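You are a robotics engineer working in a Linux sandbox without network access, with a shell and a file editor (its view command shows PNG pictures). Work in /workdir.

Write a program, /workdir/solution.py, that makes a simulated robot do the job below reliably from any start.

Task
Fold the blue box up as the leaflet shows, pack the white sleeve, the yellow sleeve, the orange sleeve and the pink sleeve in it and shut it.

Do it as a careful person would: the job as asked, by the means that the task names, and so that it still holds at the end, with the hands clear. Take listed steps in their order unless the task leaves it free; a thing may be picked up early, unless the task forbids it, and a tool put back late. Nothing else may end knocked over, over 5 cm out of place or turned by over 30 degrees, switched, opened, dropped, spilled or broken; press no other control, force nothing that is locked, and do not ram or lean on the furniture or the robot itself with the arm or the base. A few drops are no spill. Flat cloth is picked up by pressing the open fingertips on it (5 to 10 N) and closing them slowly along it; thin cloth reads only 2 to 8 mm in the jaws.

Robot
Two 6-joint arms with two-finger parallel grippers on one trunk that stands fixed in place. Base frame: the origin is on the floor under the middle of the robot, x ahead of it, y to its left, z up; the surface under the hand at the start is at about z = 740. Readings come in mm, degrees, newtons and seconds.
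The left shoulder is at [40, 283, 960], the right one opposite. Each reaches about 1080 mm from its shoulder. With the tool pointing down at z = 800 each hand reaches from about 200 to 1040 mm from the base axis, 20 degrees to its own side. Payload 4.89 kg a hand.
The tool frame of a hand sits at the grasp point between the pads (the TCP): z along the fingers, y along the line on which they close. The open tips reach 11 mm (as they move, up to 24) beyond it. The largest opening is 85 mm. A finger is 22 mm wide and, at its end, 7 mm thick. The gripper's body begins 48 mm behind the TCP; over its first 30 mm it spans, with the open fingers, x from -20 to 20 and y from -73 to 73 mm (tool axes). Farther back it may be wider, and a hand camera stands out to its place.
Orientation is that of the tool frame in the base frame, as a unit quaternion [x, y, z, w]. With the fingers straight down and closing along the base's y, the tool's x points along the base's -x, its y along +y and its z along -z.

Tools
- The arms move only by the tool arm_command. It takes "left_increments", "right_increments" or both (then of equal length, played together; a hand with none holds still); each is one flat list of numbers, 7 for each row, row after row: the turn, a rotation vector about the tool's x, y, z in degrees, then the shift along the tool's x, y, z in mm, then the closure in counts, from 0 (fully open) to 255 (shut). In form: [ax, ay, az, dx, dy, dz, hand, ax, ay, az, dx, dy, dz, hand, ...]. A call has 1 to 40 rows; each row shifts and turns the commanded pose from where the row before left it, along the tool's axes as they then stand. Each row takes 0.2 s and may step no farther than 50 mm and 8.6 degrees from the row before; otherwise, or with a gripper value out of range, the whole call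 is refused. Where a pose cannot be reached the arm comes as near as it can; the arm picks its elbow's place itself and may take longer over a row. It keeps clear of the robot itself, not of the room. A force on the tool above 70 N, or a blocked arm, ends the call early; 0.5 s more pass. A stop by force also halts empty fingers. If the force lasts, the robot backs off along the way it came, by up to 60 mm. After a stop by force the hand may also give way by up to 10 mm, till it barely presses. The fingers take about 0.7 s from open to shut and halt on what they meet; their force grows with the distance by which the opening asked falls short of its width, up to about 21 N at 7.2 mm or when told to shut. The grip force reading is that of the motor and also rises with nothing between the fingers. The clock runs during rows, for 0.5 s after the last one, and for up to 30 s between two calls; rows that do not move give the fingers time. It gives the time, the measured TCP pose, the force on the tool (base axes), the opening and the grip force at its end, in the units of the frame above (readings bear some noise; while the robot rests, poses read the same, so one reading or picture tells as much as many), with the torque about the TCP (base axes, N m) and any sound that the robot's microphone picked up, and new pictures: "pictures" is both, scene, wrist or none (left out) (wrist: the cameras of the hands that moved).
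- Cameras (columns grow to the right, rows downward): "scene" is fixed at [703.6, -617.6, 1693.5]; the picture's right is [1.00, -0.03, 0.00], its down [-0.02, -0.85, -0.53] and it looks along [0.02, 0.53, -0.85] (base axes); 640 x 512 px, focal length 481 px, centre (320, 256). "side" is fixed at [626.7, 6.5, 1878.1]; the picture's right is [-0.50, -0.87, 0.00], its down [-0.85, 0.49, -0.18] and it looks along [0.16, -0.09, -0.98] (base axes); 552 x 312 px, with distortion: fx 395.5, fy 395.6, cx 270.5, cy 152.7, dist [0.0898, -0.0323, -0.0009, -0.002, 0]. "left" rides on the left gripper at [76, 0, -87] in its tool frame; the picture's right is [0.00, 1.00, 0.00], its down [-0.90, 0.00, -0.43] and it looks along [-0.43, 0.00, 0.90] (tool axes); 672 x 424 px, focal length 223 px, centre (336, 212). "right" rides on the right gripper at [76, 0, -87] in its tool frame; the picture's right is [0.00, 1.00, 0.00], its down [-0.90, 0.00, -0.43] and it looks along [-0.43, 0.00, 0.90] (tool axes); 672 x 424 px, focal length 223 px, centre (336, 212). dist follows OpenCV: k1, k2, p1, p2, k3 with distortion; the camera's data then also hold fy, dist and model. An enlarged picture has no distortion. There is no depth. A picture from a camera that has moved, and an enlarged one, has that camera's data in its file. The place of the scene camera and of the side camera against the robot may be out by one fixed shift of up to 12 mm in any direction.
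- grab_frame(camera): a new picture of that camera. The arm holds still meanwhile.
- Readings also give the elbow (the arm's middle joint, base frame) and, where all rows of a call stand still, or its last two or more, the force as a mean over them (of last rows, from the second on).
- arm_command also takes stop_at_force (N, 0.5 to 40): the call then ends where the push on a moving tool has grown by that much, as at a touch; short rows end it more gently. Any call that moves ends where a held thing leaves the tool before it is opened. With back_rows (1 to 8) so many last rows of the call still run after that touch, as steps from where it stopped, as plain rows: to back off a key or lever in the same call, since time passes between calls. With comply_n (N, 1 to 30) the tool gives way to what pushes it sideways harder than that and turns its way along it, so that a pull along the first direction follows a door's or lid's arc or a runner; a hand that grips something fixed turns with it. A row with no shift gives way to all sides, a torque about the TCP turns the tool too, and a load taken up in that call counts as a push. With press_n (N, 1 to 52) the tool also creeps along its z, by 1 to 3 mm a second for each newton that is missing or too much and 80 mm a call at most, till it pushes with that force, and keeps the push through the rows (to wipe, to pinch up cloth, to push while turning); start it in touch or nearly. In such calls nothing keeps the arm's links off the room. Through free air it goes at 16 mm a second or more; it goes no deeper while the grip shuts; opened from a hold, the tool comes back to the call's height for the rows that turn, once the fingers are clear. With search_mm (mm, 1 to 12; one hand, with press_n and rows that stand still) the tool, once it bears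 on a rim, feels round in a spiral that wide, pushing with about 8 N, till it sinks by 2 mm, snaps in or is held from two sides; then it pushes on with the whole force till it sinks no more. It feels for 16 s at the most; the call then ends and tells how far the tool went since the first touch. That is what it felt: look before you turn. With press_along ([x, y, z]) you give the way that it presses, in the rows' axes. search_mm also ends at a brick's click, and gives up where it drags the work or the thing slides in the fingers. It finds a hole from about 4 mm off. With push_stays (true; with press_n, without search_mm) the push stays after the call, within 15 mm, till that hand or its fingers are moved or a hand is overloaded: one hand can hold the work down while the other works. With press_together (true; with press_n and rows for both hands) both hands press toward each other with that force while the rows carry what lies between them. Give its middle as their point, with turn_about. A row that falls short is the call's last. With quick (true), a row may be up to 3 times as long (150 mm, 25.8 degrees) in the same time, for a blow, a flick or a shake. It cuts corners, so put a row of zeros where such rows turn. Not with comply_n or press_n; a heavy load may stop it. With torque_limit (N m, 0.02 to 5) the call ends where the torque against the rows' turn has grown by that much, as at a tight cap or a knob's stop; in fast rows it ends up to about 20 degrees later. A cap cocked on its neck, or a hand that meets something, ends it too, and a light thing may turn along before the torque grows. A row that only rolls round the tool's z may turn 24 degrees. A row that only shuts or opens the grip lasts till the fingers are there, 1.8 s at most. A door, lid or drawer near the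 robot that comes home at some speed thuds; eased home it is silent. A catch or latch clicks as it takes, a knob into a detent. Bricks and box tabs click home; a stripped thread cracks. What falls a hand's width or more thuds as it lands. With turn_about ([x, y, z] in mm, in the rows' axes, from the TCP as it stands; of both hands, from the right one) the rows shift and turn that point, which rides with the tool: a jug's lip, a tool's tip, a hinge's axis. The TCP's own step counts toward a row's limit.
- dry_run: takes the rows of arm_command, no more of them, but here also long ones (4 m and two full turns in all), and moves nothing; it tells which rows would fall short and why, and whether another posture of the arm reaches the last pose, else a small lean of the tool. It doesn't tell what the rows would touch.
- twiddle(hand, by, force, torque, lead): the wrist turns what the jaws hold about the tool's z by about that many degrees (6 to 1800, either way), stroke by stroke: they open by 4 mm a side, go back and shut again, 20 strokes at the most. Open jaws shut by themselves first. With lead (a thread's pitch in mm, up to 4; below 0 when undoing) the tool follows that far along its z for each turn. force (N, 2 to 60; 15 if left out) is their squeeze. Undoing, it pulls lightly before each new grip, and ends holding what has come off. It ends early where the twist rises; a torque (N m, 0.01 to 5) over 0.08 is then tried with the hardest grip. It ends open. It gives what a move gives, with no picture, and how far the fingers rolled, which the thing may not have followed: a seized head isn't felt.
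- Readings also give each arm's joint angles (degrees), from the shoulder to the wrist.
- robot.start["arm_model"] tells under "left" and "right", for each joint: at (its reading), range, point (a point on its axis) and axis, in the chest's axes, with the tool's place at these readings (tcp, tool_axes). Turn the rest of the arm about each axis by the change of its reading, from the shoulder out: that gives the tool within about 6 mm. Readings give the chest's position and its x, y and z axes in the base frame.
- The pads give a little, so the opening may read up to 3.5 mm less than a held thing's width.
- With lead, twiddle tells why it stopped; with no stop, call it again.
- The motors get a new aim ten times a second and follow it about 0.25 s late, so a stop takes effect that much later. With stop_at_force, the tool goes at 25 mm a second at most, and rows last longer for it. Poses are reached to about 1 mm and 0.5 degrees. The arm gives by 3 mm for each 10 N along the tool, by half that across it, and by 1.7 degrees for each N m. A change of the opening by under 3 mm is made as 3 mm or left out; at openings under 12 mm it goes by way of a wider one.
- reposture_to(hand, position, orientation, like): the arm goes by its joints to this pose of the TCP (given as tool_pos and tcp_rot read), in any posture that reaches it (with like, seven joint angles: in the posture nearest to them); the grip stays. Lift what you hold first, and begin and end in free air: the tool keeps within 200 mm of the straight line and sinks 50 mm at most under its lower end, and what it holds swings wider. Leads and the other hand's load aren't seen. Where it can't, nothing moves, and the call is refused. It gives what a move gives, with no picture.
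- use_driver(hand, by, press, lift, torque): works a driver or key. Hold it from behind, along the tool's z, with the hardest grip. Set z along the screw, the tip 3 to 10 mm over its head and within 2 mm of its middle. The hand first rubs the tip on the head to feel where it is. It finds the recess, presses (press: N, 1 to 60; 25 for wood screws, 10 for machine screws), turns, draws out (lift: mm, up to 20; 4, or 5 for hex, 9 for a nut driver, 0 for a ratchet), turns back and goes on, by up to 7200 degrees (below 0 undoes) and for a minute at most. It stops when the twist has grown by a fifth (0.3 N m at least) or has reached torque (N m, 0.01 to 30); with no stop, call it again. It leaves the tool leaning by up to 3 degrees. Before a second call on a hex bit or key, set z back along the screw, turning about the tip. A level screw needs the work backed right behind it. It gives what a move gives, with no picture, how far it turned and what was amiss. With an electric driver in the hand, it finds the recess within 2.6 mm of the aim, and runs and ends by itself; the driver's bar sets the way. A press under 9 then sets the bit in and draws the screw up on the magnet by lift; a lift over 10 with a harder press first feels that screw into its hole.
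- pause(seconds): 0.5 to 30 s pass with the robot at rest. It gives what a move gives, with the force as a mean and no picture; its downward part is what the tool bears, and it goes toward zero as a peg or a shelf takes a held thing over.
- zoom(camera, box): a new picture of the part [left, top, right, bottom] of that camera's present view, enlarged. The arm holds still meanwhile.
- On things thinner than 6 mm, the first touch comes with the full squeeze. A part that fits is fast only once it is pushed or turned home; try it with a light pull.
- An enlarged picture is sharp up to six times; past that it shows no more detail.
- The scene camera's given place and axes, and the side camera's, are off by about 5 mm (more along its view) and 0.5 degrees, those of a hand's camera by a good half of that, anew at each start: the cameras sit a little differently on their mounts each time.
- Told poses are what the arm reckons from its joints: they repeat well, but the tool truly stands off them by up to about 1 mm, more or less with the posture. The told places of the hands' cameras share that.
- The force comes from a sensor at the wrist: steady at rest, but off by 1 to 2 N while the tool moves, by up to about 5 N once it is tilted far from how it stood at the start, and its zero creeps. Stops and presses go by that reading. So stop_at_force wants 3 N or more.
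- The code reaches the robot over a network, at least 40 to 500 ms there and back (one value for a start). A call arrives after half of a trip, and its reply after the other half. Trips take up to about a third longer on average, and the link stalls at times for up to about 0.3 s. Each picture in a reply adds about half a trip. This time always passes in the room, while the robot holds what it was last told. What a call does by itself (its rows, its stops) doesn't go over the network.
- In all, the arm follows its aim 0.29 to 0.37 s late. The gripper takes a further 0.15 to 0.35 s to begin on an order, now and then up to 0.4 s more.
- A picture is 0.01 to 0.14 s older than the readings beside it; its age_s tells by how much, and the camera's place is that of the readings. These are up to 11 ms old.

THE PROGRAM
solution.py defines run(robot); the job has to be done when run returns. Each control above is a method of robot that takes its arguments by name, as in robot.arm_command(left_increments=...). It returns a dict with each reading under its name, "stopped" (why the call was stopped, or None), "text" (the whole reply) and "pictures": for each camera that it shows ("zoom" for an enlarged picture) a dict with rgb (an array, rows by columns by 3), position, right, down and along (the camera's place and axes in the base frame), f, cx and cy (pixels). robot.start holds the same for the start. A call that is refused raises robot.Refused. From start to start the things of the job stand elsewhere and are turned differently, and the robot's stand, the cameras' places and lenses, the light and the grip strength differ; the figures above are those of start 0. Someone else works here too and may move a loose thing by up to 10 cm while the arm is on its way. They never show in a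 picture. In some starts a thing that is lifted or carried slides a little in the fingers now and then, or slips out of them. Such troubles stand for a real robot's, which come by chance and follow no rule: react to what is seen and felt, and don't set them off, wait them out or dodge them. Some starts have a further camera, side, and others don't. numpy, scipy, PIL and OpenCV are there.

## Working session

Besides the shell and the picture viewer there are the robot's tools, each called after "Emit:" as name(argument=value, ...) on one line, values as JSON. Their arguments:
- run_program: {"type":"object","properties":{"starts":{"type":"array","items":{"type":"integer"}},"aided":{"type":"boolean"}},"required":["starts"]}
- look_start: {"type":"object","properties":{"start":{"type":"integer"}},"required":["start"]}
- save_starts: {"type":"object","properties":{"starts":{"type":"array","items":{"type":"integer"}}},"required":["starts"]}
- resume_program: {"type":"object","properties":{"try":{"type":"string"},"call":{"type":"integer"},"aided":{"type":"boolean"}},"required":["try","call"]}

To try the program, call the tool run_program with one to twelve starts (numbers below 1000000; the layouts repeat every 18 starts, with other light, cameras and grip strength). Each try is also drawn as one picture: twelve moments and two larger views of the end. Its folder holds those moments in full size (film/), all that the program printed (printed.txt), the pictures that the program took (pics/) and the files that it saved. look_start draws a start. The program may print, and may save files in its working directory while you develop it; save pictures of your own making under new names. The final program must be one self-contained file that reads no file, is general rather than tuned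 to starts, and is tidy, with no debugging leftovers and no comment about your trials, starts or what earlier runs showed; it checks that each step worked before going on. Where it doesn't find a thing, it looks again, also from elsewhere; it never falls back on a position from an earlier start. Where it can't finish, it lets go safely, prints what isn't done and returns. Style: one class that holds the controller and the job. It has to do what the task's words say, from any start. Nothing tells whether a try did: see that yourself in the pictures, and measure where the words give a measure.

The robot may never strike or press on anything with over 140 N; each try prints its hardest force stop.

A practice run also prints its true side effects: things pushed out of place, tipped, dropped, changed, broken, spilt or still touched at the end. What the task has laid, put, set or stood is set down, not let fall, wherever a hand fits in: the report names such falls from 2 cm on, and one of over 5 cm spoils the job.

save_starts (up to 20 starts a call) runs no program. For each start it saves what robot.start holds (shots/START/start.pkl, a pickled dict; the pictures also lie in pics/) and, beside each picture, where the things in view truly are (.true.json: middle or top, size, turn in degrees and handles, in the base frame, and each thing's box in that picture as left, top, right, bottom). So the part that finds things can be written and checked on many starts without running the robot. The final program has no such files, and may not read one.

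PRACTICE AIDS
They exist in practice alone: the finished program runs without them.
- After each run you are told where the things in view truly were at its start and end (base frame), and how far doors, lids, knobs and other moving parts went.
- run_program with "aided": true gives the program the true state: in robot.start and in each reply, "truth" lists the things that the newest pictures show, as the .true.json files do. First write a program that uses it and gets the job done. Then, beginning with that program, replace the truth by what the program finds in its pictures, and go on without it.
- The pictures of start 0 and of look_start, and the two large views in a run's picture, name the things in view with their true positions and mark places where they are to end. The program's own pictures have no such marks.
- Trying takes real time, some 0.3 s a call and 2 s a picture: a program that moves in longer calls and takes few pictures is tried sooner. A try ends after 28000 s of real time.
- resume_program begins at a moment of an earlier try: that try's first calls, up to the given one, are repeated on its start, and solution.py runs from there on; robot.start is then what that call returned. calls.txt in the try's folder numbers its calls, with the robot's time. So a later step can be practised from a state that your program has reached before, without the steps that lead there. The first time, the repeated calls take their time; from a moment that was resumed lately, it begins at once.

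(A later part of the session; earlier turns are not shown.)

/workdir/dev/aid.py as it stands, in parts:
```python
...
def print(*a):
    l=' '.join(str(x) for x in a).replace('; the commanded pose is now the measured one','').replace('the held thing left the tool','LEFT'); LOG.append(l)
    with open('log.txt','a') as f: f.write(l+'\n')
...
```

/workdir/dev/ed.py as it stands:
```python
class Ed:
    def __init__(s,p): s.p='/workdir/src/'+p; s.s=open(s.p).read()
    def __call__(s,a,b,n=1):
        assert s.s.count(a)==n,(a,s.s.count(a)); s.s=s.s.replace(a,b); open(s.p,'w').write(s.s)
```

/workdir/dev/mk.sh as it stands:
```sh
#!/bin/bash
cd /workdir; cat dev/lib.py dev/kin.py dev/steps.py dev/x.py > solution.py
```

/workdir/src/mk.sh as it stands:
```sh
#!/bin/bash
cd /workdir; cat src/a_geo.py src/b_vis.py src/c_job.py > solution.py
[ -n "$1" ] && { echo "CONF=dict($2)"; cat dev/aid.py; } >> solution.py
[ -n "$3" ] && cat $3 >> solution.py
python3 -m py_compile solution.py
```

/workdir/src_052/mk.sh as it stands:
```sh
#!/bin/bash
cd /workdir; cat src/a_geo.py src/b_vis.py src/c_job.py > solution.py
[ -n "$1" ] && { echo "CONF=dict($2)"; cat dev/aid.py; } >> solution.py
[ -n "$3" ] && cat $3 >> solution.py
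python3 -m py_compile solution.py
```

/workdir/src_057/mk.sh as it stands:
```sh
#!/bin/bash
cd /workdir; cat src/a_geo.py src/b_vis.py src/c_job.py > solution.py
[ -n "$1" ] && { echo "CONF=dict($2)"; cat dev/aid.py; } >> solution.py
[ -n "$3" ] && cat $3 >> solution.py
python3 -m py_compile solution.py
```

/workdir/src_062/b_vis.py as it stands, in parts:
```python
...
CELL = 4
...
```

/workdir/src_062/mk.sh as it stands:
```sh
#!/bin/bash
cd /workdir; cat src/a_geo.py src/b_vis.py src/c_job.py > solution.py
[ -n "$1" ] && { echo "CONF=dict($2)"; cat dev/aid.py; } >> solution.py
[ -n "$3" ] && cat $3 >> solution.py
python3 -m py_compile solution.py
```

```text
truly, parts that move: blue box left inner wall turns from 90 (shut) to 0 (open) degrees: 0 at the start, -0.5 to 105.3 on the way, 91.1 at the end; blue box left wall top turns from 90 (shut) to 0 (open) degrees: 0 at the start, -0.3 to 100.3 on the way, 88.3 at the end; blue box left outer wall turns from 90 (shut) to 0 (open) degrees: 0 at the start, -0.1 to 90.2 on the way, 89.6 at the end; blue box left front ear turns from 90 (shut) to 0 (open) degrees: -0 at the start, -7.8 to 160.5 on the way, 89.7 at the end; blue box right front ear turns from 90 (shut) to 0 (open) degrees: -0 at the start, -7.8 to 157.8 on the way, 89.7 at the end; blue box left back ear turns from 90 (shut) to 0 (open) degrees: 0 at the start, -6.8 to 158.6 on the way, 89.7 at the end; blue box right inner wall turns from 90 (shut) to 0 (open) degrees: 0 at the start, 0 to 101.2 on the way, 88.7 at the end; blue box right wall top turns from 90 (shut) to 0 (open) degrees: 0 at the start, -0.3 to 103.1 on the way, 90.6 at the end
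solution.py:568: RuntimeWarning: overflow encountered in multiply
  return cv2.distanceTransform(free, cv2.DIST_L2, 5) * CELL
The box is folded, packed and shut.

start 56: the program ran to its end; ended at 952 s after 442 calls; force stops 0; side effects: none; picture: runs/062_start56/film.png
truly, at the start (base frame, mm): blue box middle [623.0, 31.0, 741.0], turned -74.0 degrees; white sleeve middle [796.0, 416.0, 762.0], turned -29.0 degrees; blue box inside top [627.0, 32.0, 742.0], turned -74.0 degrees; yellow sleeve middle [652.0, 505.0, 762.0], turned -111.0 degrees; orange sleeve middle [562.0, -362.0, 762.0], turned 134.0 degrees; pink sleeve middle [769.0, -318.0, 762.0], turned 135.0 degrees; blue box right inner wall middle [681.0, -172.0, 741.0], turned to 0.0 degrees (shut 90.0, open 0.0); blue box right wall top middle [672.0, -140.0, 741.0], turned to 0.0 degrees (shut 90.0, open 0.0); blue box right outer wall middle [663.0, -108.0, 741.0], turned to 0.0 degrees (shut 90.0, open 0.0); blue box right back ear middle [767.0, -81.0, 741.0], turned to 0.0 degrees (shut 90.0, open 0.0); blue box right front ear middle [559.0, -140.0, 741.0], turned to -0.0 degrees (shut 90.0, open 0.0); blue box left inner wall middle [566.0, 233.0, 741.0], turned to 0.0 degrees (shut 90.0, open 0.0); blue box left wall top middle [575.0, 202.0, 741.0], turned to 0.0 degrees (shut 90.0, open 0.0); blue box left outer wall middle [584.0, 170.0, 741.0], turned to 0.0 degrees (shut 90.0, open 0.0); blue box left back ear middle [687.0, 201.0, 741.0], turned to 0.0 degrees (shut 90.0, open 0.0); blue box right lid wing middle [872.0, -33.0, 741.0], turned to 0.0 degrees (shut 90.0, open 0.0)
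truly, at the end (base frame, mm): blue box middle [623.0, -1.0, 741.0], turned -90.0 degrees; white sleeve middle [632.0, 79.0, 764.0], turned 0.0 degrees; blue box inside top [627.0, -1.0, 742.0], turned -90.0 degrees; yellow sleeve middle [631.0, 35.0, 764.0], turned 180.0 degrees; orange sleeve middle [633.0, -9.0, 764.0], turned 180.0 degrees; pink sleeve middle [632.0, -70.0, 764.0], turned -179.0 degrees; blue box left wall top middle [624.0, 110.0, 803.0], turned to 89.1 degrees (shut 90.0, open 0.0); blue box right wall top middle [622.0, -113.0, 803.0], turned to 89.1 degrees (shut 90.0, open 0.0); blue box left lid wing middle [620.0, 104.0, 779.0], turned to 89.0 degrees (shut 90.0, open 0.0); blue box right lid wing middle [618.0, -107.0, 779.0], turned to 89.0 degrees (shut 90.0, open 0.0); blue box left front ear middle [581.0, 110.0, 771.0], turned to 89.7 degrees (shut 90.0, open 0.0); blue box right front ear middle [579.0, -112.0, 771.0], turned to 89.7 degrees (shut 90.0, open 0.0); blue box left outer wall middle [624.0, 112.0, 772.0], turned to 89.6 degrees (shut 90.0, open 0.0); blue box right outer wall middle [622.0, -115.0, 772.0], turned to 89.6 degrees (shut 90.0, open 0.0); blue box left inner wall middle [624.0, 107.0, 773.0], turned to 90.2 degrees (shut 90.0, open 0.0); blue box right inner wall middle [622.0, -110.0, 773.0], turned to 90.2 degrees (shut 90.0, open 0.0)
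truly, parts that move: blue box right inner wall turns from 90 (shut) to 0 (open) degrees: 0 at the start, -0.6 to 106.5 on the way, 90.2 at the end; blue box right wall top turns from 90 (shut) to 0 (open) degrees: 0 at the start, -0.2 to 103.1 on the way, 89.1 at the end; blue box right outer wall turns from 90 (shut) to 0 (open) degrees: 0 at the start, 0 to 90.4 on the way, 89.6 at the end; blue box right back ear turns from 90 (shut) to 0 (open) degrees: 0 at the start, -6.6 to 156.4 on the way, 89.7 at the end; blue box right front ear turns from 90 (shut) to 0 (open) degrees: -0 at the start, -7.2 to 157 on the way, 89.7 at the end; blue box left inner wall turns from 90 (shut) to 0 (open) degrees: 0 at the start, -0.7 to 104.7 on the way, 90.2 at the end; blue box left wall top turns from 90 (shut) to 0 (open) degrees: 0 at the start, -0.3 to 100.4 on the way, 89.1 at the end; blue box left outer wall turns from 90 (shut) to 0 (open) degrees: 0 at the start, 0 to 90.5 on the way, 89.6 at the end
solution.py:568: RuntimeWarning: overflow encountered in multiply
  return cv2.distanceTransform(free, cv2.DIST_L2, 5) * CELL
The box is folded, packed and shut.
```

```bash
cd /workdir && ls runs/062_start46 runs/062_start46/film | head -50; cat dev/pics.py | head -30; python3 - <<'E'
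from PIL import Image
im=Image.open('/workdir/runs/062_start46/film.png'); print(im.size)
E
```

```text
runs/062_start46:
calls.txt
film
film.png
pics
printed.txt
solution.py

runs/062_start46/film:
00_0s.png
01_36s.png
02_71s.png
03_109s.png
04_164s.png
05_238s.png
06_298s.png
07_421s.png
08_582s.png
09_722s.png
10_847s.png
11_984s.png
import sys,glob
from PIL import Image
f=sorted(glob.glob(f'/workdir/runs/{sys.argv[1]}*/pics/*{sys.argv[2]}.png')); K=eval(sys.argv[3]); box=eval(sys.argv[4]) if len(sys.argv)>4 else None
I=[Image.open(f[k]) for k in K]; I=[i.crop(box) if box else i for i in I]; w=int(sys.argv[5]) if len(sys.argv)>5 else 450; h=w*I[0].height//I[0].width
n=min(1350//w,len(K)); W=Image.new('RGB',(w*n,h*((len(K)+n-1)//n)))
for i,m in enumerate(I): W.paste(m.resize((w,h),Image.LANCZOS),((i%n)*w,(i//n)*h))
W.save('/workdir/dev/v.png'); print([f[k].split('/')[-1] for k in K])
(1280, 1000)
```

View /workdir/runs/062_start46/film.png

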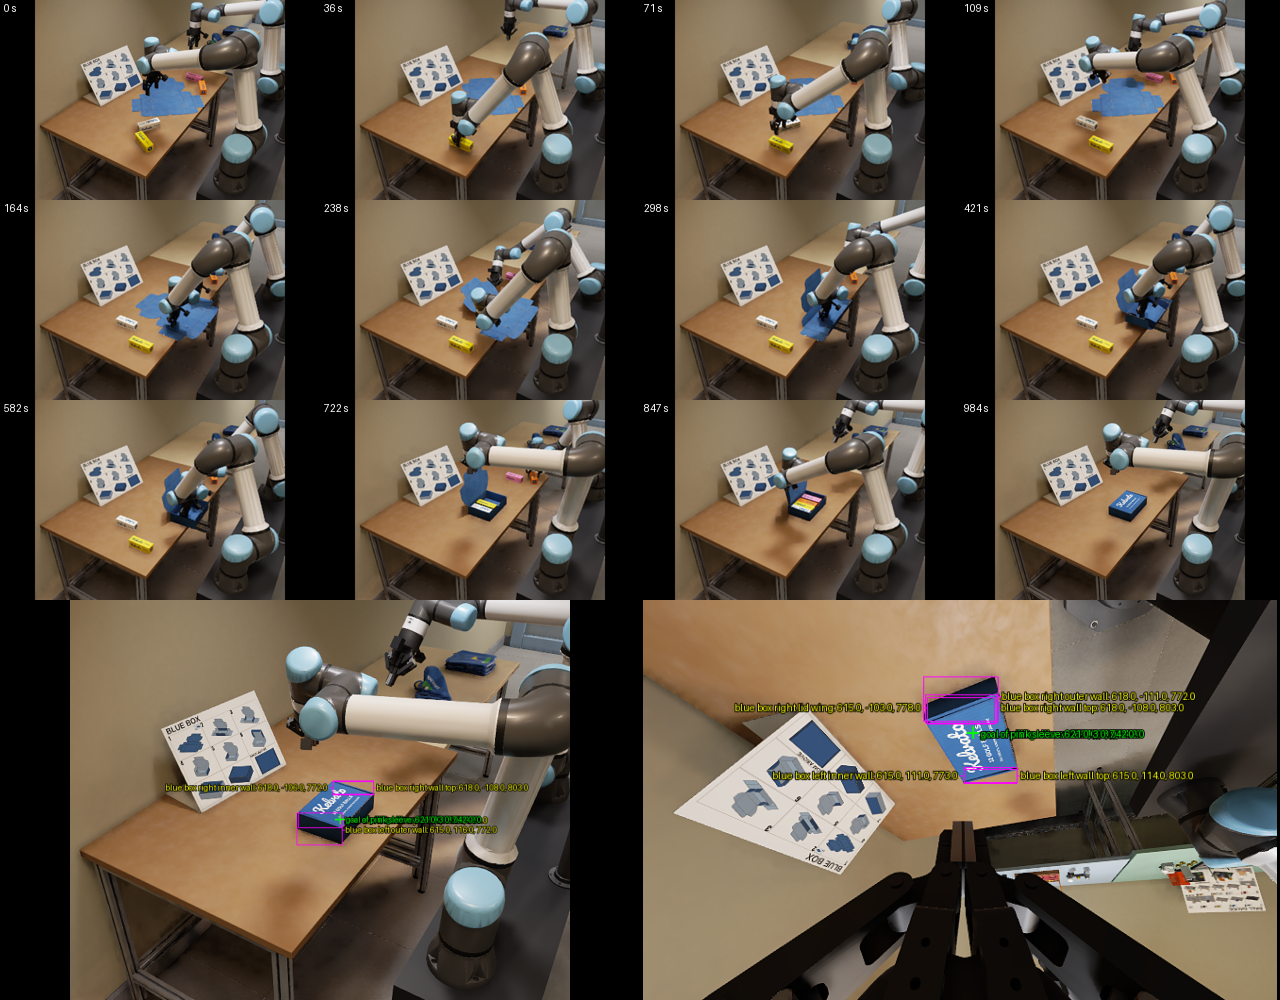

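```bash
cd /workdir && python3 dev/pics.py 062_start46 "" "[-8,-7,-6,-5,-4,-3,-2,-1]" None 336 2>&1 | tail -1; tail -42 runs/062_start46/calls.txt | cut -c1-200
```

```text
['532_left.png', '533_right.png', '551_left.png', '552_right.png', '556_left.png', '557_right.png', '574_left.png', '575_right.png']
479 907.3 s grab_frame
480 912.6 s arm_command
481 913.9 s arm_command
482 915.5 s arm_command
483 919.6 s arm_command
484 921.0 s arm_command
485 922.9 s arm_command
486 924.8 s arm_command
487 926.4 s arm_command
488 931.3 s arm_command
489 933.3 s arm_command
490 935.2 s arm_command
491 936.3 s arm_command
492 939.3 s arm_command
493 940.4 s arm_command
494 943.5 s arm_command
495 944.7 s pause
496 944.8 s grab_frame
497 945.0 s grab_frame
498 947.2 s arm_command
499 948.8 s arm_command
500 949.9 s pause
501 950.0 s grab_frame
502 950.2 s grab_frame
503 954.4 s arm_command
504 955.8 s arm_command
505 957.3 s arm_command
506 958.8 s arm_command
507 960.1 s arm_command
508 962.1 s arm_command
509 964.0 s arm_command
510 965.5 s arm_command
511 970.5 s arm_command
512 972.4 s arm_command
513 974.1 s arm_command
514 975.3 s arm_command
515 978.2 s arm_command
516 979.4 s arm_command
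517 982.5 s arm_command
518 983.6 s pause
519 983.8 s grab_frame
520 984.0 s grab_frame
```

View /workdir/dev/v.png

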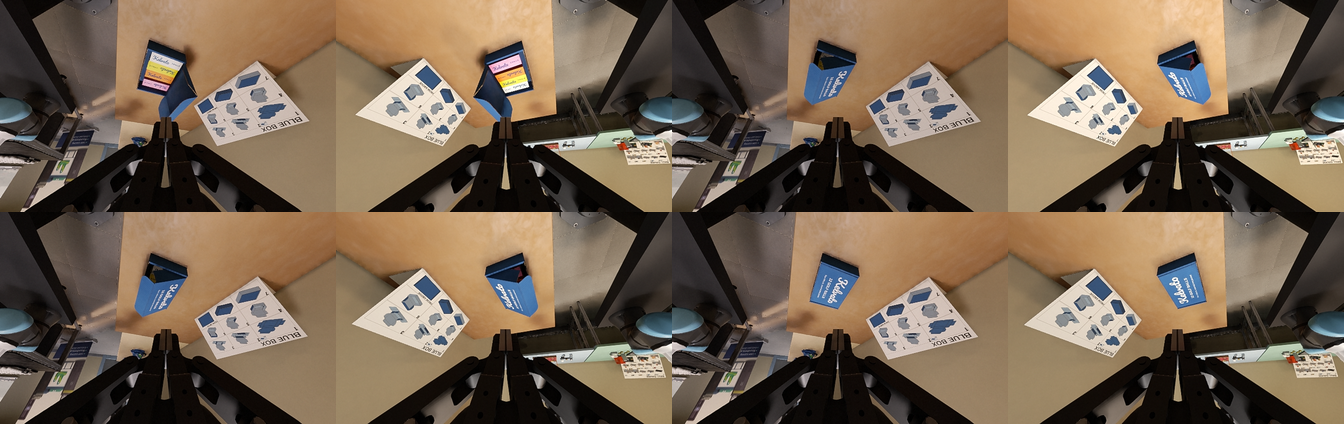

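```bash
cd /workdir && cat dev/aid.py; cat dev/sum.py; cat dev/callat.sh; cat dev/x3.py
```

```text
# ===================== development aid =====================
import pickle, glob, os, sys, time, traceback
np.set_printoptions(precision=1, suppress=True, linewidth=220)
NAMES={'front wall':'front','back wall':'back','lid':'lid','tuck flap':'flap'}
for g,n in HANDS.items():
    NAMES.update({n+' front ear':('front ear',g),n+' back ear':('back ear',g),n+' outer wall':('outer',g),n+' wall top':('top',g),n+' inner wall':('inner',g),n+' lid wing':('wing',g)})
PIV={'front':(0,-78.3),'back':(0,78.3),('outer',-1):(-113.2,0),('outer',1):(113.2,0)}
def short(n): return n if isinstance(n,str) else {'front ear':'fe','back ear':'be'}.get(n[0],n[0][:3])+'LR'[n[1]>0]
def tpose(t,z=None):
    P=np.linalg.inv(BENCH)@planar(*t['centre'][:2],t['yaw'],t['centre'][2])
    if z is not None: P[2,3]=z
    return P
def true_box(T):
    if 'blue box' not in T: return None,{}
    b=T['blue box']; X=[(0,0)]; Y=[b['centre'][:2]]; ang={}
    for n,t in T.items():
        if 'now' in t and n[9:] in NAMES:
            k=NAMES[n[9:]]; ang[k]=t['now']
            if k in PIV: X.append(PIV[k]); Y.append(t['pivot'][:2])
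    X=np.array(X,float); Y=np.array(Y,float); a=np.radians(b['yaw'])
    if len(X)>2:
        x=X-X.mean(0); y=Y-Y.mean(0); a2=np.arctan2((x[:,0]*y[:,1]-x[:,1]*y[:,0]).sum(),(x*y).sum())
        a+=np.clip((a2-a+np.pi)%(2*np.pi)-np.pi,-.0087,.0087)
    R=rotation((0,0,np.degrees(a))); return np.linalg.inv(BENCH)@frame(R,[*(Y-X@R[:2,:2].T).mean(0),740]),ang
def perr(P,T,m=360):
    D=np.linalg.inv(T)@P; return np.r_[D[:2,3],(yaw_of(D)+m/2)%m-m/2]
class Aided(BoxPacker):
    def __init__(s,robot):
        s.T={}; s.stage=0; s.k=0; s.rec=[]; s.log={}; s.lastS={}; super().__init__(robot)
        if CONF.get('state'):
            L=pickle.load(open(glob.glob(f"/workdir/runs/{CONF['state'][0]}*/state.pkl")[0],'rb'))
            s.__dict__.update([x for x in L.values() if x['stage']==CONF['state'][1]][0]); s.aimed=dict(s.pose); s.opening={g:s.width(g) for g in HANDS}
        elif s.reply['time_s']>0:
            for f in sorted(glob.glob('/workdir/runs/*/state.pkl'))[::-1]:
                x=[v for k,v in pickle.load(open(f,'rb')).items() if np.abs(np.subtract(k,s.key())).max()<=2]; x=x and x[0]
                if x: s.__dict__.update(x); s.angles.update(dict(front=90,back=90) if s.locked else {}); print('state from',f,'stage',s.stage); break
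            else: raise RuntimeError(f'no state {s.key()}')
    def key(s): return (s.reply['time_s'],*np.round(s.reply['left_tool_pos']),*np.round(s.reply['right_tool_pos']))
    def say(s,*a): print(f"  [{s.reply['time_s']:.0f}]",*a)
    def move(s,paths,*a,**k):
        r=super().move(paths,*a,**k)
        if CONF.get('trace') and s.stage in CONF.get('at',range(99)):
            f=sys._getframe(1)
            while f.f_code.co_name in('go','both','grip','move','play','fly'): f=f.f_back
            g=list(paths)[0]; s.probe(f'{f.f_code.co_name[:9]}:{f.f_lineno} {HANDS[g][0]}',CONF['trace'],hand=g)
            if CONF.get('pics'): s.robot.grab_frame(camera=CONF['pics'])
        return r
    def read(s,r):
        super().read(r)
        for l in r['text'].split('\n'):
            if re.search(r'heard|reach|stopped|blocked',l) and not l.startswith(('left_','right_')) and not('left the tool' in l and not getattr(s,'load',None)): s.say('!',l[:170].replace('the force on the tool changed by as much as was asked; the commanded pose now lies','touch'))
    def picture(s,side):
        s.shot=s.robot.grab_frame(camera=HANDS[side]); return s.shot['pictures'][HANDS[side]]
    def shoot(s,side):
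        a=s.aimed[side]; v=super().shoot(side); d=apart(a,s.aimed[side])
        c=apply(np.linalg.inv(s.pose[side]),(v.pose@np.linalg.inv(s.mount[side]))[:3,3])-(76,0,-87)
        if d[0]>3 or np.abs(c).max()>2: s.say('resync',np.array(d),c)
        T={t['name']:t for t in s.shot.get('truth') or []}
        if s.reply['time_s']-getattr(s,'tT',-9)>1.5: s.T={}
        s.T.update(T); s.tT=s.reply['time_s']; p=s.shot['pictures'][HANDS[side]]
        v.raw=dict(side=side,pic={**{k:p[k] for k in p if k!='rgb'},'png':cv2.imencode('.png',np.asarray(p['rgb']))[1]},mount=s.mount[side].copy(),tool=s.pose[side].copy(),T=T)
        for n in SLOTS:
            if n+' sleeve' in T:
                c=np.array(T[n+' sleeve']['centre'])
                if n in s.lastS and np.linalg.norm(c-s.lastS[n])>12 and n!=getattr(s,'busy',None) and n not in s.packed: s.say('MOVED',n,s.lastS[n],c)
                s.lastS[n]=c
        return v
    def record(s,kind,views,**k):
        s.k+=1
        pickle.dump(dict(kind=kind,stage=s.stage,views=[v.raw for v in views],box=s.box,angles=dict(s.angles),colours=s.colours,sleeves=dict(s.sleeves),packed=dict(s.packed),table=s.table,T=dict(s.T),**k),open(f'rec_{s.stage:02d}_{s.k:03d}_{kind}.pkl','wb'))
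    def sweep(s,st):
        V=super().sweep(st); s.T={}
        for v in V: s.T.update(v.raw['T'])
        s.record('sweep',V); return V
    def check_box(s,ok,names=()):
        B,ang=true_box(s.T)
        if B is None: s.say('box ok' if ok else 'box LOST',perr(s.box,WORLD),*[f'{short(n)} {s.angles[n]:.0f}' for n in names]); return ok
        e=perr(s.box,B); da={n:s.angles.get(n,0)-a for n,a in ang.items()}
        bad=not ok or np.abs(e[:2]).max()>4 or abs(e[2])>1.8 or any(abs(da.get(n,0))>15 for n in names) or any(abs(da.get(n,0))>8 for n in('lid','back','front'))
        s.say('box' if ok else 'LOST',perr(B,WORLD).round(),'err',e,*[f'{short(n)} {ang[n]:.0f}{da[n]:+.0f}' if n in ang else f'{short(n)} ?{s.angles[n]:.0f}' for n in PANELS if n in names or abs(da.get(n,0))>5],'BAD' if bad else '')
        if bad and CONF.get('fix',1): s.box=B; s.angles.update(ang); return True
        return ok
    def locate(s,views,scans,*a):
        s.record('locate',views,scans=scans); return s.check_box(super().locate(views,scans,*a),scans)
    def survey(s):
        super().survey(); s.check_box(True); s.say('table',s.table.ravel(),'mounts',*[np.r_[rotvec(m[:3,:3]),m[:3,3]] for m in s.mount.values()])
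    def name_sleeves(s,views):
        try: super().name_sleeves(views)
        except RuntimeError as e:
            s.say('NAMES FAIL',e)
            if not(s.T and CONF.get('fix',1)): raise
        out=[]
        for n in SLOTS:
            if n not in s.packed and n+' sleeve' in s.T:
                P=tpose(s.T[n+' sleeve']); e=perr(s.sleeves.get(n,WORLD),P,180); out+=[n[0],e]
                if np.abs(e).max()>8:
                    out+=['BAD']
                    if CONF.get('fix',1): s.sleeves[n]=P
        s.say('sleeves',*out)
    def refind(s,n,views):
        s.record('refind',views,name=n); t=s.T.get(n+' sleeve'); d=super().refind(n,views)
        if t and np.isfinite(d):
            P=tpose(t); e=perr(s.sleeves[n],P,180); bad=np.abs(e).max()>5
            if bad or np.abs(e).max()>2.5 or d>8: s.say('refind',n,round(d),'err',e,'BAD' if bad else '')
            if bad and CONF.get('fix',1): s.sleeves[n]=P
        elif not np.isfinite(d): s.say('refind',n,'LOST')
        return d
    def pick(s,n,tips):
        s.busy=None; s.want=n; r=super().pick(n,tips); s.busy=n; return r
    def find_grasp(s,load):
        keep=s.shoot; got=[]; g0=load.grasp
        s.shoot=lambda g:got.append(keep(g)) or got[-1]
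        try: r=super().find_grasp(load)
        finally: del s.shoot
        t=s.T.get(s.want+' sleeve')
        if got and t:
            c=apply(np.linalg.inv(s.pose[load.side]),tpose(t)[:3,3]); bad=np.abs(c-load.grasp[:3,3]).max()>3.5
            s.record('grip',got,name=s.want,load=dict(vars(load)),g0=g0)
            if bad or not r or apart(load.grasp,g0)[0]>2 or apart(load.grasp,g0)[1]>0.5: s.say('grasp',r,load.grasp[:3,3],round(load.grasp[2,0]*57),'true',c,t.get('tilt'),'BAD' if bad else '')
        elif not r: s.say('grasp none',s.width(load.side))
        return r
    def peek(s,side,expected):
        keep=s.shoot; got=[]
        s.shoot=lambda g:got.append(keep(g)) or got[-1]
        try: r=super().peek(side,expected)
        finally: del s.shoot
        s.record('peek',got,expected=expected); B,_=true_box(s.T)
        s.say('packed' if r else 'PEEK FAIL',*[x for n,P in s.packed.items() for x in (n[0],perr(P,planar(0,0,90),180)[[1,0,2]].round()*(-1,1,1),perr(np.linalg.inv(B)@tpose(s.T[n+' sleeve']),planar(0,0,90),180)[[1,0,2]].round()*(-1,1,1) if B is not None and n+' sleeve' in s.T else '')])
        return r
    def attempt(s,title,*a):
        s.log[s.key()]=pickle.loads(pickle.dumps({k:v for k,v in s.__dict__.items() if k not in('robot','reply','pose','log','rec','shot')})); pickle.dump(s.log,open('state.pkl','wb'))
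        print(s.stage,title,s.reply['time_s'])
        if CONF.get('once'): a[0](*a[1:]); return True
        return super().attempt(title,*a)
    def run(s):
        S=s.steps()
        for s.stage in range(s.stage,len(S)):
            if s.stage>CONF.get('last',99) or not s.attempt(*S[s.stage]): break
        else: print('DONE',s.reply['time_s'])
        s.stage+=s.stage==len(S)-1; s.log[s.key()]={k:v for k,v in s.__dict__.items() if k not in('robot','reply','pose','log','rec','shot')}; pickle.dump(s.log,open('state.pkl','wb'))
LOG=[]; _print=print
def print(*a):
    l=' '.join(str(x) for x in a).replace('; the commanded pose is now the measured one','').replace('the held thing left the tool','LEFT'); LOG.append(l)
    with open('log.txt','a') as f: f.write(l+'\n')
def run(robot):
    try: Aided(robot).run()
    except Exception: print(''.join(traceback.format_exc().split('\n')[-12:])[-500:])
    _print(LOG[-1][-300:])
def probe(s,tag,side,cam=None,hand=None):
    if side==2: side=hand
    """true state of one side"""
    r=s.robot.grab_frame(camera=cam or 'scene'); T={t['name']:t for t in r.get('truth') or []}; B,a=true_box(T)
    if B is None: B=s.box
    hand=hand or side; Bi=np.linalg.inv(B); tip=apply(Bi@s.pose[hand],(0,0,reach(s.width(hand)))); F=lambda g:(Bi@np.linalg.inv(BENCH))[:3,:3]@s.reply[HANDS[g]+'_contact_force']
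    s.say(tag,*[f'{short(n)[:3]} {a[n]:.0f}' for n in a if n in('front','back','lid') or (not isinstance(n,str) and (n[1]==side or 'ear' in n[0]) and n[0]!='wing')],'| d',perr(B,s.box),'tip',tip,'w',s.width(hand),'F',F(hand).round(),'H',F(-hand).round())
Aided.probe=probe
import sys,glob,re,numpy as np
for d in sorted(x for p in sys.argv[1].split(',') for x in glob.glob(f'/workdir/runs/{p}*')):
    try: L=open(d+'/log.txt').read().split('\n')
    except FileNotFoundError: L=open(d+'/printed.txt').read().split('\n')
    print('==',d.split('/')[-1]); st=''; E=[]; clicks=0
    for l in L:
        m=re.match(r'(\d+) \w',l)
        if m: st=m.group(1); continue
        m=re.search(r'err \[(.*?)\]',l)
        if m and ' box ' in l: E.append(np.abs(np.array(m.group(1).split(),float)))
        if 'click' in l and 'heard' in l and st in('10','11'): continue
        if 'touch on' in l and re.search(r'row [2-4] ',l) and st in('1','13','14','15','17'): continue
        if re.search(r'BAD|LOST|FAIL|MOVED|Could|Not done|DONE|Error|!|grasp|resync',l) or ('packed' in l and st=='17'): print(' ',st,re.sub(r'\s+',' ',l)[:int(sys.argv[2]) if len(sys.argv)>2 else 170])
    if E: print('  box err max',np.max(E,0))
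#!/bin/bash
# usage: callat.sh run stage
d=$(ls -d /workdir/runs/$1*|head -1); t=$(grep -E "^$2 " $d/log.txt | head -1 | awk '{print $NF}'); echo "t=$t"; grep -n " ${t}\b\| ${t%.*}\.[0-9]\b" $d/calls.txt | head -4

_carry=BoxPacker.carry; _cnt={}
def carry(s,path,base=None,**o):
    k=_cnt[s.stage]=_cnt.get(s.stage,0)+1; d=CONF['drop'].get(s.stage)
    if d and d[0]==k:
        g=s.load.side; a=s.here(g,base); b=path[-1]@np.linalg.inv(s.load.grasp)
        s.go(g,between(a,b,d[1]),base=base); L,s.load=s.load,None; s.say('DROP at',s.tips(g)); s.grip(g,58,wait=4); s.grip(g,36); s.load=L
        raise RuntimeError('dropped')
    return _carry(s,path,base,**o)
BoxPacker.carry=carry
```

```bash
cd /workdir && grep -n "" runs/062_start49/calls.txt | awk -F: '{print $2}' | sed -n 95,175p | tr '\n' ';' ; ls runs/062_start49/pics | tr '\n' ' ' | cut -c1-1500
```

```text
95 144.9 s arm_command;96 146.0 s pause;97 146.0 s grab_frame;98 152.6 s arm_command;99 158.3 s arm_command;100 159.5 s arm_command;101 160.6 s arm_command;102 161.7 s pause;103 165.2 s arm_command;104 168.4 s arm_command;105 169.7 s arm_command;106 171.5 s arm_command;107 178.6 s arm_command;108 183.3 s arm_command;109 185.0 s arm_command;110 186.1 s pause;111 192.2 s arm_command;112 193.2 s pause;113 193.3 s grab_frame;114 193.4 s grab_frame;115 195.3 s arm_command;116 199.1 s arm_command;117 202.3 s arm_command;118 203.6 s arm_command;119 205.3 s arm_command;120 209.2 s arm_command;121 215.1 s arm_command;122 217.1 s arm_command;123 218.8 s arm_command;124 220.9 s arm_command;125 222.6 s arm_command;126 226.1 s arm_command;127 227.7 s arm_command;128 228.7 s pause;129 228.8 s grab_frame;130 228.8 s grab_frame;131 231.8 s arm_command;132 232.8 s pause;133 232.9 s grab_frame;134 233.0 s grab_frame;135 236.9 s arm_command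;136 240.2 s arm_command;137 241.5 s arm_command;138 242.6 s arm_command;139 244.7 s arm_command;140 246.0 s arm_command;141 250.1 s arm_command;142 251.1 s pause;143 251.2 s grab_frame;144 251.2 s grab_frame;145 255.1 s arm_command;146 258.3 s arm_command;147 259.7 s arm_command;148 260.8 s arm_command;149 262.9 s arm_command;150 264.2 s arm_command;151 268.1 s arm_command;152 269.2 s pause;153 269.2 s grab_frame;154 269.3 s grab_frame;155 271.2 s arm_command;156 274.9 s arm_command;157 278.2 s arm_command;158 279.5 s arm_command;159 281.2 s arm_command;160 285.1 s arm_command;161 292.9 s arm_command;162 295.2 s arm_command;163 299.1 s arm_command;164 300.2 s pause;165 300.2 s grab_frame;166 302.0 s arm_command;167 303.0 s pause;168 303.1 s grab_frame;169 307.0 s arm_command;170 312.5 s arm_command;171 317.0 s arm_command;172 322.6 s arm_command;173 324.9 s arm_command;174 328.6 s arm_command;175 329.6 s pause;000_left.json 000_left.png 000_right.json 000_right.png 000_scene.json 000_scene.png 000_side.json 000_side.png 003_left.json 003_left.png 004_right.json 004_right.png 008_left.json 008_left.png 009_right.json 009_right.png 012_left.json 012_left.png 013_right.json 013_right.png 017_right.json 017_right.png 023_right.json 023_right.png 027_right.json 027_right.png 030_right.json 030_right.png 033_right.json 033_right.png 039_right.json 039_right.png 043_left.json 043_left.png 051_left.json 051_left.png 055_left.json 055_left.png 061_left.json 061_left.png 065_left.json 065_left.png 068_left.json 068_left.png 072_left.json 072_left.png 078_left.json 078_left.png 082_left.json 082_left.png 083_right.json 083_right.png 095_left.json 095_left.png 096_right.json 096_right.png 118_right.json 118_right.png 139_left.json 139_left.png 140_right.json 140_right.png 158_left.json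 158_left.png 159_right.json 159_right.png 162_left.json 162_left.png 163_right.json 163_right.png 173_left.json 173_left.png 174_right.json 174_right.png 185_left.json 185_left.png 186_right.json 186_right.png 199_right.json 199_right.png 202_right.json 202_right.png 211_right.json 211_right.png 222_left.json 222_left.png 231_left.json 231_left.png 235_left.json 235_left.png 246_left.json 246_left.png 257_right.json 257_right.png 268_right.json 268_right.png 281_left.json 281_left.png 313_right.json 313_right.png 329_left.json 329_left.png 330_right.json 330_right.png 339_left.json 339_left.png 340_right.json 34
```

```bash
cd /workdir && python3 - <<'E'
import sys; sys.path.insert(0,'dev')
from ed import Ed
rep=Ed('b_vis.py')
rep("    return cv2.distanceTransform(free, cv2.DIST_L2, 5) * CELL\n","    return np.minimum(cv2.distanceTransform(free, cv2.DIST_L2, 5), len(free)) * CELL\n")
E
grep -n "distanceTransform" src/*.py; src/mk.sh aid "fix=0"; python3 dev/pics.py 062_start49 "" "[30,31,32,33,34,35]" None 448
```

```text
src/b_vis.py:383:    return np.minimum(cv2.distanceTransform(free, cv2.DIST_L2, 5), len(free)) * CELL
src/c_job.py:428:        border = cv2.distanceTransform(self.on_table(MAP, 0).astype(np.uint8), cv2.DIST_L2, 5) * CELL
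['140_right.png', '158_left.png', '159_right.png', '162_left.png', '163_right.png', '173_left.png']
```

View /workdir/dev/v.png

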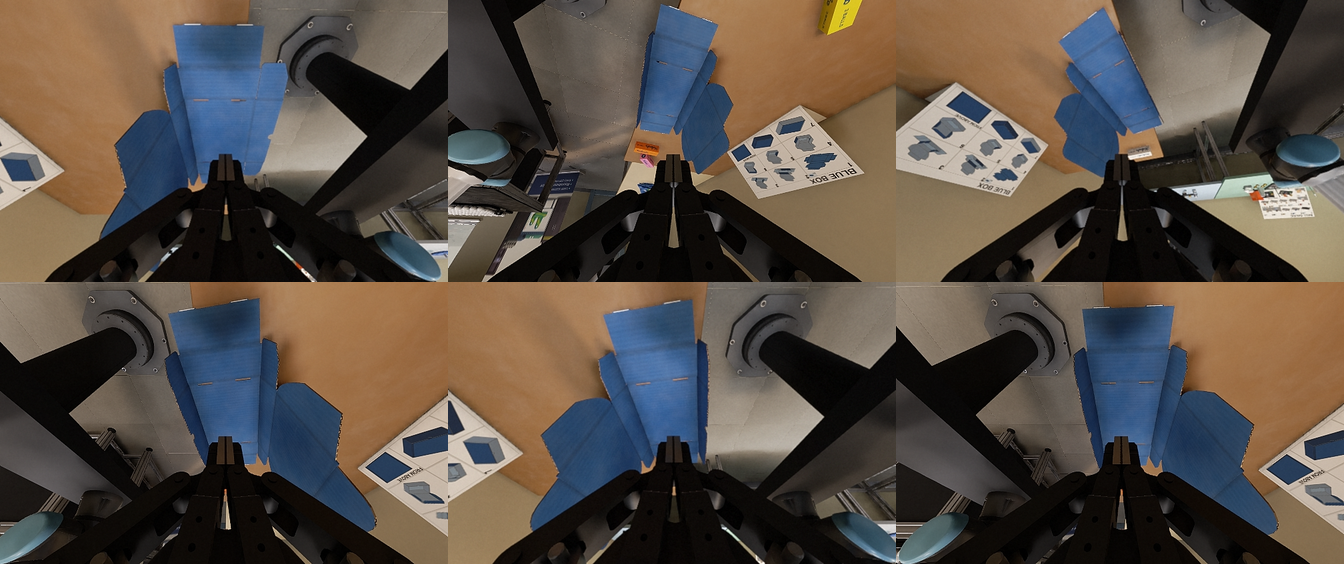

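```bash
cd /workdir && src/mk.sh aid "fix=0,trace=2,at=(5,10,21)"
```

```text
(no output)
```

Emit:
run_program(starts=[46,49,52], aided=true)

```text
start 46: the program ran to its end; ended at 979 s after 559 calls; force stops 0; side effects: none; picture: runs/063_start46/film.png
truly, at the start (base frame, mm): blue box middle [656.0, -57.0, 741.0], turned -142.0 degrees; white sleeve middle [620.0, 231.0, 762.0], turned 56.0 degrees; blue box inside top [659.0, -60.0, 742.0], turned -142.0 degrees; yellow sleeve middle [562.0, 367.0, 762.0], turned 153.0 degrees; orange sleeve middle [525.0, -336.0, 762.0], turned -60.0 degrees; pink sleeve middle [640.0, -444.0, 762.0], turned 178.0 degrees; blue box left front ear middle [707.0, 118.0, 741.0], turned to -0.0 degrees (shut 90.0, open 0.0); blue box front wall middle [590.0, 30.0, 741.0], turned to 0.0 degrees (shut 90.0, open 0.0); blue box right lid wing middle [690.0, -311.0, 741.0], turned to 0.0 degrees (shut 90.0, open 0.0); blue box right back ear middle [606.0, -232.0, 741.0], turned to 0.0 degrees (shut 90.0, open 0.0); blue box left outer wall middle [771.0, 31.0, 741.0], turned to 0.0 degrees (shut 90.0, open 0.0); blue box left wall top middle [797.0, 51.0, 741.0], turned to 0.0 degrees (shut 90.0, open 0.0); blue box left inner wall middle [823.0, 72.0, 741.0], turned to 0.0 degrees (shut 90.0, open 0.0); blue box lid middle [789.0, -230.0, 741.0], turned to 0.0 degrees (shut 90.0, open 0.0); blue box right inner wall middle [489.0, -185.0, 741.0], turned to 0.0 degrees (shut 90.0, open 0.0); blue box right wall top middle [516.0, -165.0, 741.0], turned to 0.0 degrees (shut 90.0, open 0.0)
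truly, at the end (base frame, mm): blue box middle [626.0, -1.0, 741.0], turned -90.0 degrees; white sleeve middle [633.0, 81.0, 764.0], turned 1.0 degrees; blue box inside top [630.0, -1.0, 742.0], turned -90.0 degrees; yellow sleeve middle [630.0, 37.0, 764.0], turned -179.0 degrees; orange sleeve middle [634.0, -7.0, 764.0], turned 1.0 degrees; pink sleeve middle [634.0, -69.0, 764.0], turned -179.0 degrees; blue box right wall top middle [626.0, -112.0, 803.0], turned to 90.7 degrees (shut 90.0, open 0.0); blue box left wall top middle [626.0, 111.0, 803.0], turned to 88.1 degrees (shut 90.0, open 0.0); blue box right lid wing middle [622.0, -106.0, 778.0], turned to 89.0 degrees (shut 90.0, open 0.0); blue box left lid wing middle [622.0, 105.0, 778.0], turned to 89.0 degrees (shut 90.0, open 0.0); blue box right front ear middle [583.0, -112.0, 771.0], turned to 89.7 degrees (shut 90.0, open 0.0); blue box left front ear middle [582.0, 110.0, 771.0], turned to 89.7 degrees (shut 90.0, open 0.0); blue box right outer wall middle [626.0, -114.0, 772.0], turned to 89.6 degrees (shut 90.0, open 0.0); blue box left outer wall middle [626.0, 113.0, 772.0], turned to 89.6 degrees (shut 90.0, open 0.0); blue box right inner wall middle [626.0, -109.0, 772.0], turned to 88.6 degrees (shut 90.0, open 0.0); blue box left inner wall middle [626.0, 108.0, 773.0], turned to 91.3 degrees (shut 90.0, open 0.0)
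truly, parts that move: blue box left front ear turns from 90 (shut) to 0 (open) degrees: -0 at the start, -11.2 to 160.7 on the way, 89.7 at the end; blue box front wall turns from 90 (shut) to 0 (open) degrees: 0 at the start, 0 to 143.5 on the way, 89.1 at the end; blue box right lid wing turns from 90 (shut) to 0 (open) degrees: 0 at the start, 0 to 117.2 on the way, 89 at the end; blue box right back ear turns from 90 (shut) to 0 (open) degrees: 0 at the start, -6.6 to 156.5 on the way, 89.7 at the end; blue box left outer wall turns from 90 (shut) to 0 (open) degrees: 0 at the start, -0.1 to 89.9 on the way, 89.6 at the end; blue box left wall top turns from 90 (shut) to 0 (open) degrees: 0 at the start, -0.3 to 99.9 on the way, 88.1 at the end; blue box left inner wall turns from 90 (shut) to 0 (open) degrees: 0 at the start, -0.2 to 107 on the way, 91.3 at the end; blue box lid turns from 90 (shut) to 0 (open) degrees: 0 at the start, -27.7 to 89.6 on the way, 89.6 at the end
DONE 978.5

start 49: the program ran to its end; ended at 927 s after 567 calls; force stops 0; side effects: none; picture: runs/063_start49/film.png
truly, at the start (base frame, mm): blue box middle [654.0, -51.0, 741.0], turned -90.0 degrees; white sleeve middle [690.0, 271.0, 762.0], turned -16.0 degrees; blue box inside top [658.0, -51.0, 742.0], turned -90.0 degrees; yellow sleeve middle [832.0, 389.0, 762.0], turned -39.0 degrees; orange sleeve middle [627.0, -344.0, 762.0], turned -8.0 degrees; pink sleeve middle [670.0, -542.0, 762.0], turned -53.0 degrees; blue box left inner wall middle [653.0, 159.0, 741.0], turned to 0.0 degrees (shut 90.0, open 0.0); blue box left wall top middle [653.0, 126.0, 741.0], turned to 0.0 degrees (shut 90.0, open 0.0); blue box left back ear middle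 [761.0, 96.0, 741.0], turned to 0.0 degrees (shut 90.0, open 0.0); blue box left outer wall middle [653.0, 93.0, 741.0], turned to 0.0 degrees (shut 90.0, open 0.0); blue box left lid wing middle [875.0, 79.0, 741.0], turned to 0.0 degrees (shut 90.0, open 0.0); blue box right inner wall middle [655.0, -262.0, 741.0], turned to 0.0 degrees (shut 90.0, open 0.0); blue box left front ear middle [545.0, 95.0, 741.0], turned to -0.0 degrees (shut 90.0, open 0.0); blue box right wall top middle [655.0, -229.0, 741.0], turned to 0.0 degrees (shut 90.0, open 0.0); blue box right front ear middle [547.0, -199.0, 741.0], turned to -0.0 degrees (shut 90.0, open 0.0); blue box right outer wall middle [655.0, -196.0, 741.0], turned to 0.0 degrees (shut 90.0, open 0.0)
truly, at the end (base frame, mm): blue box middle [626.0, 1.0, 741.0], turned -90.0 degrees; white sleeve middle [633.0, 81.0, 764.0], turned 1.0 degrees; blue box inside top [630.0, 2.0, 742.0], turned -90.0 degrees; yellow sleeve middle [635.0, 37.0, 764.0], turned 1.0 degrees; orange sleeve middle [633.0, -7.0, 764.0], turned 1.0 degrees; pink sleeve middle [636.0, -66.0, 764.0], turned 1.0 degrees; blue box left wall top middle [625.0, 113.0, 803.0], turned to 88.5 degrees (shut 90.0, open 0.0); blue box right wall top middle [627.0, -110.0, 803.0], turned to 88.9 degrees (shut 90.0, open 0.0); blue box left lid wing middle [621.0, 107.0, 778.0], turned to 89.0 degrees (shut 90.0, open 0.0); blue box right lid wing middle [623.0, -104.0, 778.0], turned to 89.0 degrees (shut 90.0, open 0.0); blue box left front ear middle [582.0, 112.0, 771.0], turned to 89.7 degrees (shut 90.0, open 0.0); blue box right front ear middle [583.0, -110.0, 771.0], turned to 89.7 degrees (shut 90.0, open 0.0); blue box left outer wall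 middle [625.0, 115.0, 772.0], turned to 89.6 degrees (shut 90.0, open 0.0); blue box right outer wall middle [627.0, -112.0, 772.0], turned to 89.6 degrees (shut 90.0, open 0.0); blue box left inner wall middle [625.0, 110.0, 773.0], turned to 90.8 degrees (shut 90.0, open 0.0); blue box right inner wall middle [627.0, -107.0, 773.0], turned to 90.4 degrees (shut 90.0, open 0.0)
truly, parts that move: blue box left inner wall turns from 90 (shut) to 0 (open) degrees: 0 at the start, -0.4 to 109.1 on the way, 90.8 at the end; blue box left wall top turns from 90 (shut) to 0 (open) degrees: 0 at the start, -0.3 to 102.2 on the way, 88.5 at the end; blue box left back ear turns from 90 (shut) to 0 (open) degrees: 0 at the start, -6.8 to 159.3 on the way, 89.7 at the end; blue box left outer wall turns from 90 (shut) to 0 (open) degrees: 0 at the start, 0 to 90.3 on the way, 89.6 at the end; blue box left lid wing turns from 90 (shut) to 0 (open) degrees: 0 at the start, -0.2 to 116.6 on the way, 89 at the end; blue box right inner wall turns from 90 (shut) to 0 (open) degrees: 0 at the start, -0.5 to 107.3 on the way, 90.4 at the end; blue box left front ear turns from 90 (shut) to 0 (open) degrees: -0 at the start, -11 to 159.5 on the way, 89.7 at the end; blue box right wall top turns from 90 (shut) to 0 (open) degrees: 0 at the start, -0.4 to 103.2 on the way, 88.9 at the end
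DONE 926.5

start 52: the program ran to its end; ended at 1005 s after 528 calls; force stops 0; side effects: none; picture: runs/063_start52/film.png
truly, at the start (base frame, mm): blue box middle [597.0, 43.0, 741.0], turned -62.0 degrees; white sleeve middle [510.0, 377.0, 762.0], turned 119.0 degrees; blue box inside top [600.0, 45.0, 742.0], turned -62.0 degrees; yellow sleeve middle [789.0, 350.0, 762.0], turned -161.0 degrees; orange sleeve middle [771.0, -259.0, 762.0], turned 179.0 degrees; pink sleeve middle [621.0, -373.0, 762.0], turned -124.0 degrees; blue box left inner wall middle [499.0, 230.0, 741.0], turned to 0.0 degrees (shut 90.0, open 0.0); blue box left wall top middle [514.0, 200.0, 741.0], turned to 0.0 degrees (shut 90.0, open 0.0); blue box left outer wall middle [530.0, 171.0, 741.0], turned to 0.0 degrees (shut 90.0, open 0.0); blue box right front ear middle [570.0, -137.0, 741.0], turned to -0.0 degrees (shut 90.0, open 0.0); blue box left back ear middle [624.0, 223.0, 741.0], turned to 0.0 degrees (shut 90.0, open 0.0); blue box right inner wall middle [695.0, -143.0, 741.0], turned to 0.0 degrees (shut 90.0, open 0.0); blue box right wall top middle [680.0, -114.0, 741.0], turned to 0.0 degrees (shut 90.0, open 0.0); blue box right outer wall middle [664.0, -85.0, 741.0], turned to 0.0 degrees (shut 90.0, open 0.0); blue box left front ear middle [433.0, 123.0, 741.0], turned to -0.0 degrees (shut 90.0, open 0.0); blue box left lid wing middle [733.0, 260.0, 741.0], turned to 0.0 degrees (shut 90.0, open 0.0)
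truly, at the end (base frame, mm): blue box middle [626.0, -2.0, 741.0], turned -90.0 degrees; white sleeve middle [637.0, 78.0, 764.0], turned 178.0 degrees; blue box inside top [630.0, -2.0, 742.0], turned -90.0 degrees; yellow sleeve middle [637.0, 33.0, 764.0], turned 178.0 degrees; orange sleeve middle [636.0, -11.0, 764.0], turned 178.0 degrees; pink sleeve middle [635.0, -70.0, 764.0], turned 180.0 degrees; blue box left wall top middle [627.0, 109.0, 803.0], turned to 87.4 degrees (shut 90.0, open 0.0); blue box right wall top middle [626.0, -114.0, 803.0], turned to 89.1 degrees (shut 90.0, open 0.0); blue box left lid wing middle [623.0, 103.0, 778.0], turned to 89.1 degrees (shut 90.0, open 0.0); blue box right lid wing middle [622.0, -108.0, 778.0], turned to 89.0 degrees (shut 90.0, open 0.0); blue box left front ear middle [584.0, 109.0, 771.0], turned to 89.7 degrees (shut 90.0, open 0.0); blue box right front ear middle [583.0, -113.0, 771.0], turned to 89.7 degrees (shut 90.0, open 0.0); blue box left outer wall middle [627.0, 111.0, 772.0], turned to 89.6 degrees (shut 90.0, open 0.0); blue box right outer wall middle [626.0, -116.0, 772.0], turned to 89.6 degrees (shut 90.0, open 0.0); blue box left inner wall middle [627.0, 106.0, 773.0], turned to 92.0 degrees (shut 90.0, open 0.0); blue box right inner wall middle [626.0, -111.0, 773.0], turned to 90.2 degrees (shut 90.0, open 0.0)
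truly, parts that move: blue box left inner wall turns from 90 (shut) to 0 (open) degrees: 0 at the start, 0 to 107.2 on the way, 92 at the end; blue box left wall top turns from 90 (shut) to 0 (open) degrees: 0 at the start, -0.3 to 101.9 on the way, 87.4 at the end; blue box left outer wall turns from 90 (shut) to 0 (open) degrees: 0 at the start, -0.1 to 90.1 on the way, 89.6 at the end; blue box right front ear turns from 90 (shut) to 0 (open) degrees: -0 at the start, -9.7 to 157 on the way, 89.7 at the end; blue box left back ear turns from 90 (shut) to 0 (open) degrees: 0 at the start, -6.6 to 159.6 on the way, 89.7 at the end; blue box right inner wall turns from 90 (shut) to 0 (open) degrees: 0 at the start, -1.2 to 107.7 on the way, 90.2 at the end; blue box right wall top turns from 90 (shut) to 0 (open) degrees: 0 at the start, -0.4 to 101.5 on the way, 89.1 at the end; blue box right outer wall turns from 90 (shut) to 0 (open) degrees: 0 at the start, 0 to 91 on the way, 89.6 at the end
DONE 1004.0
```

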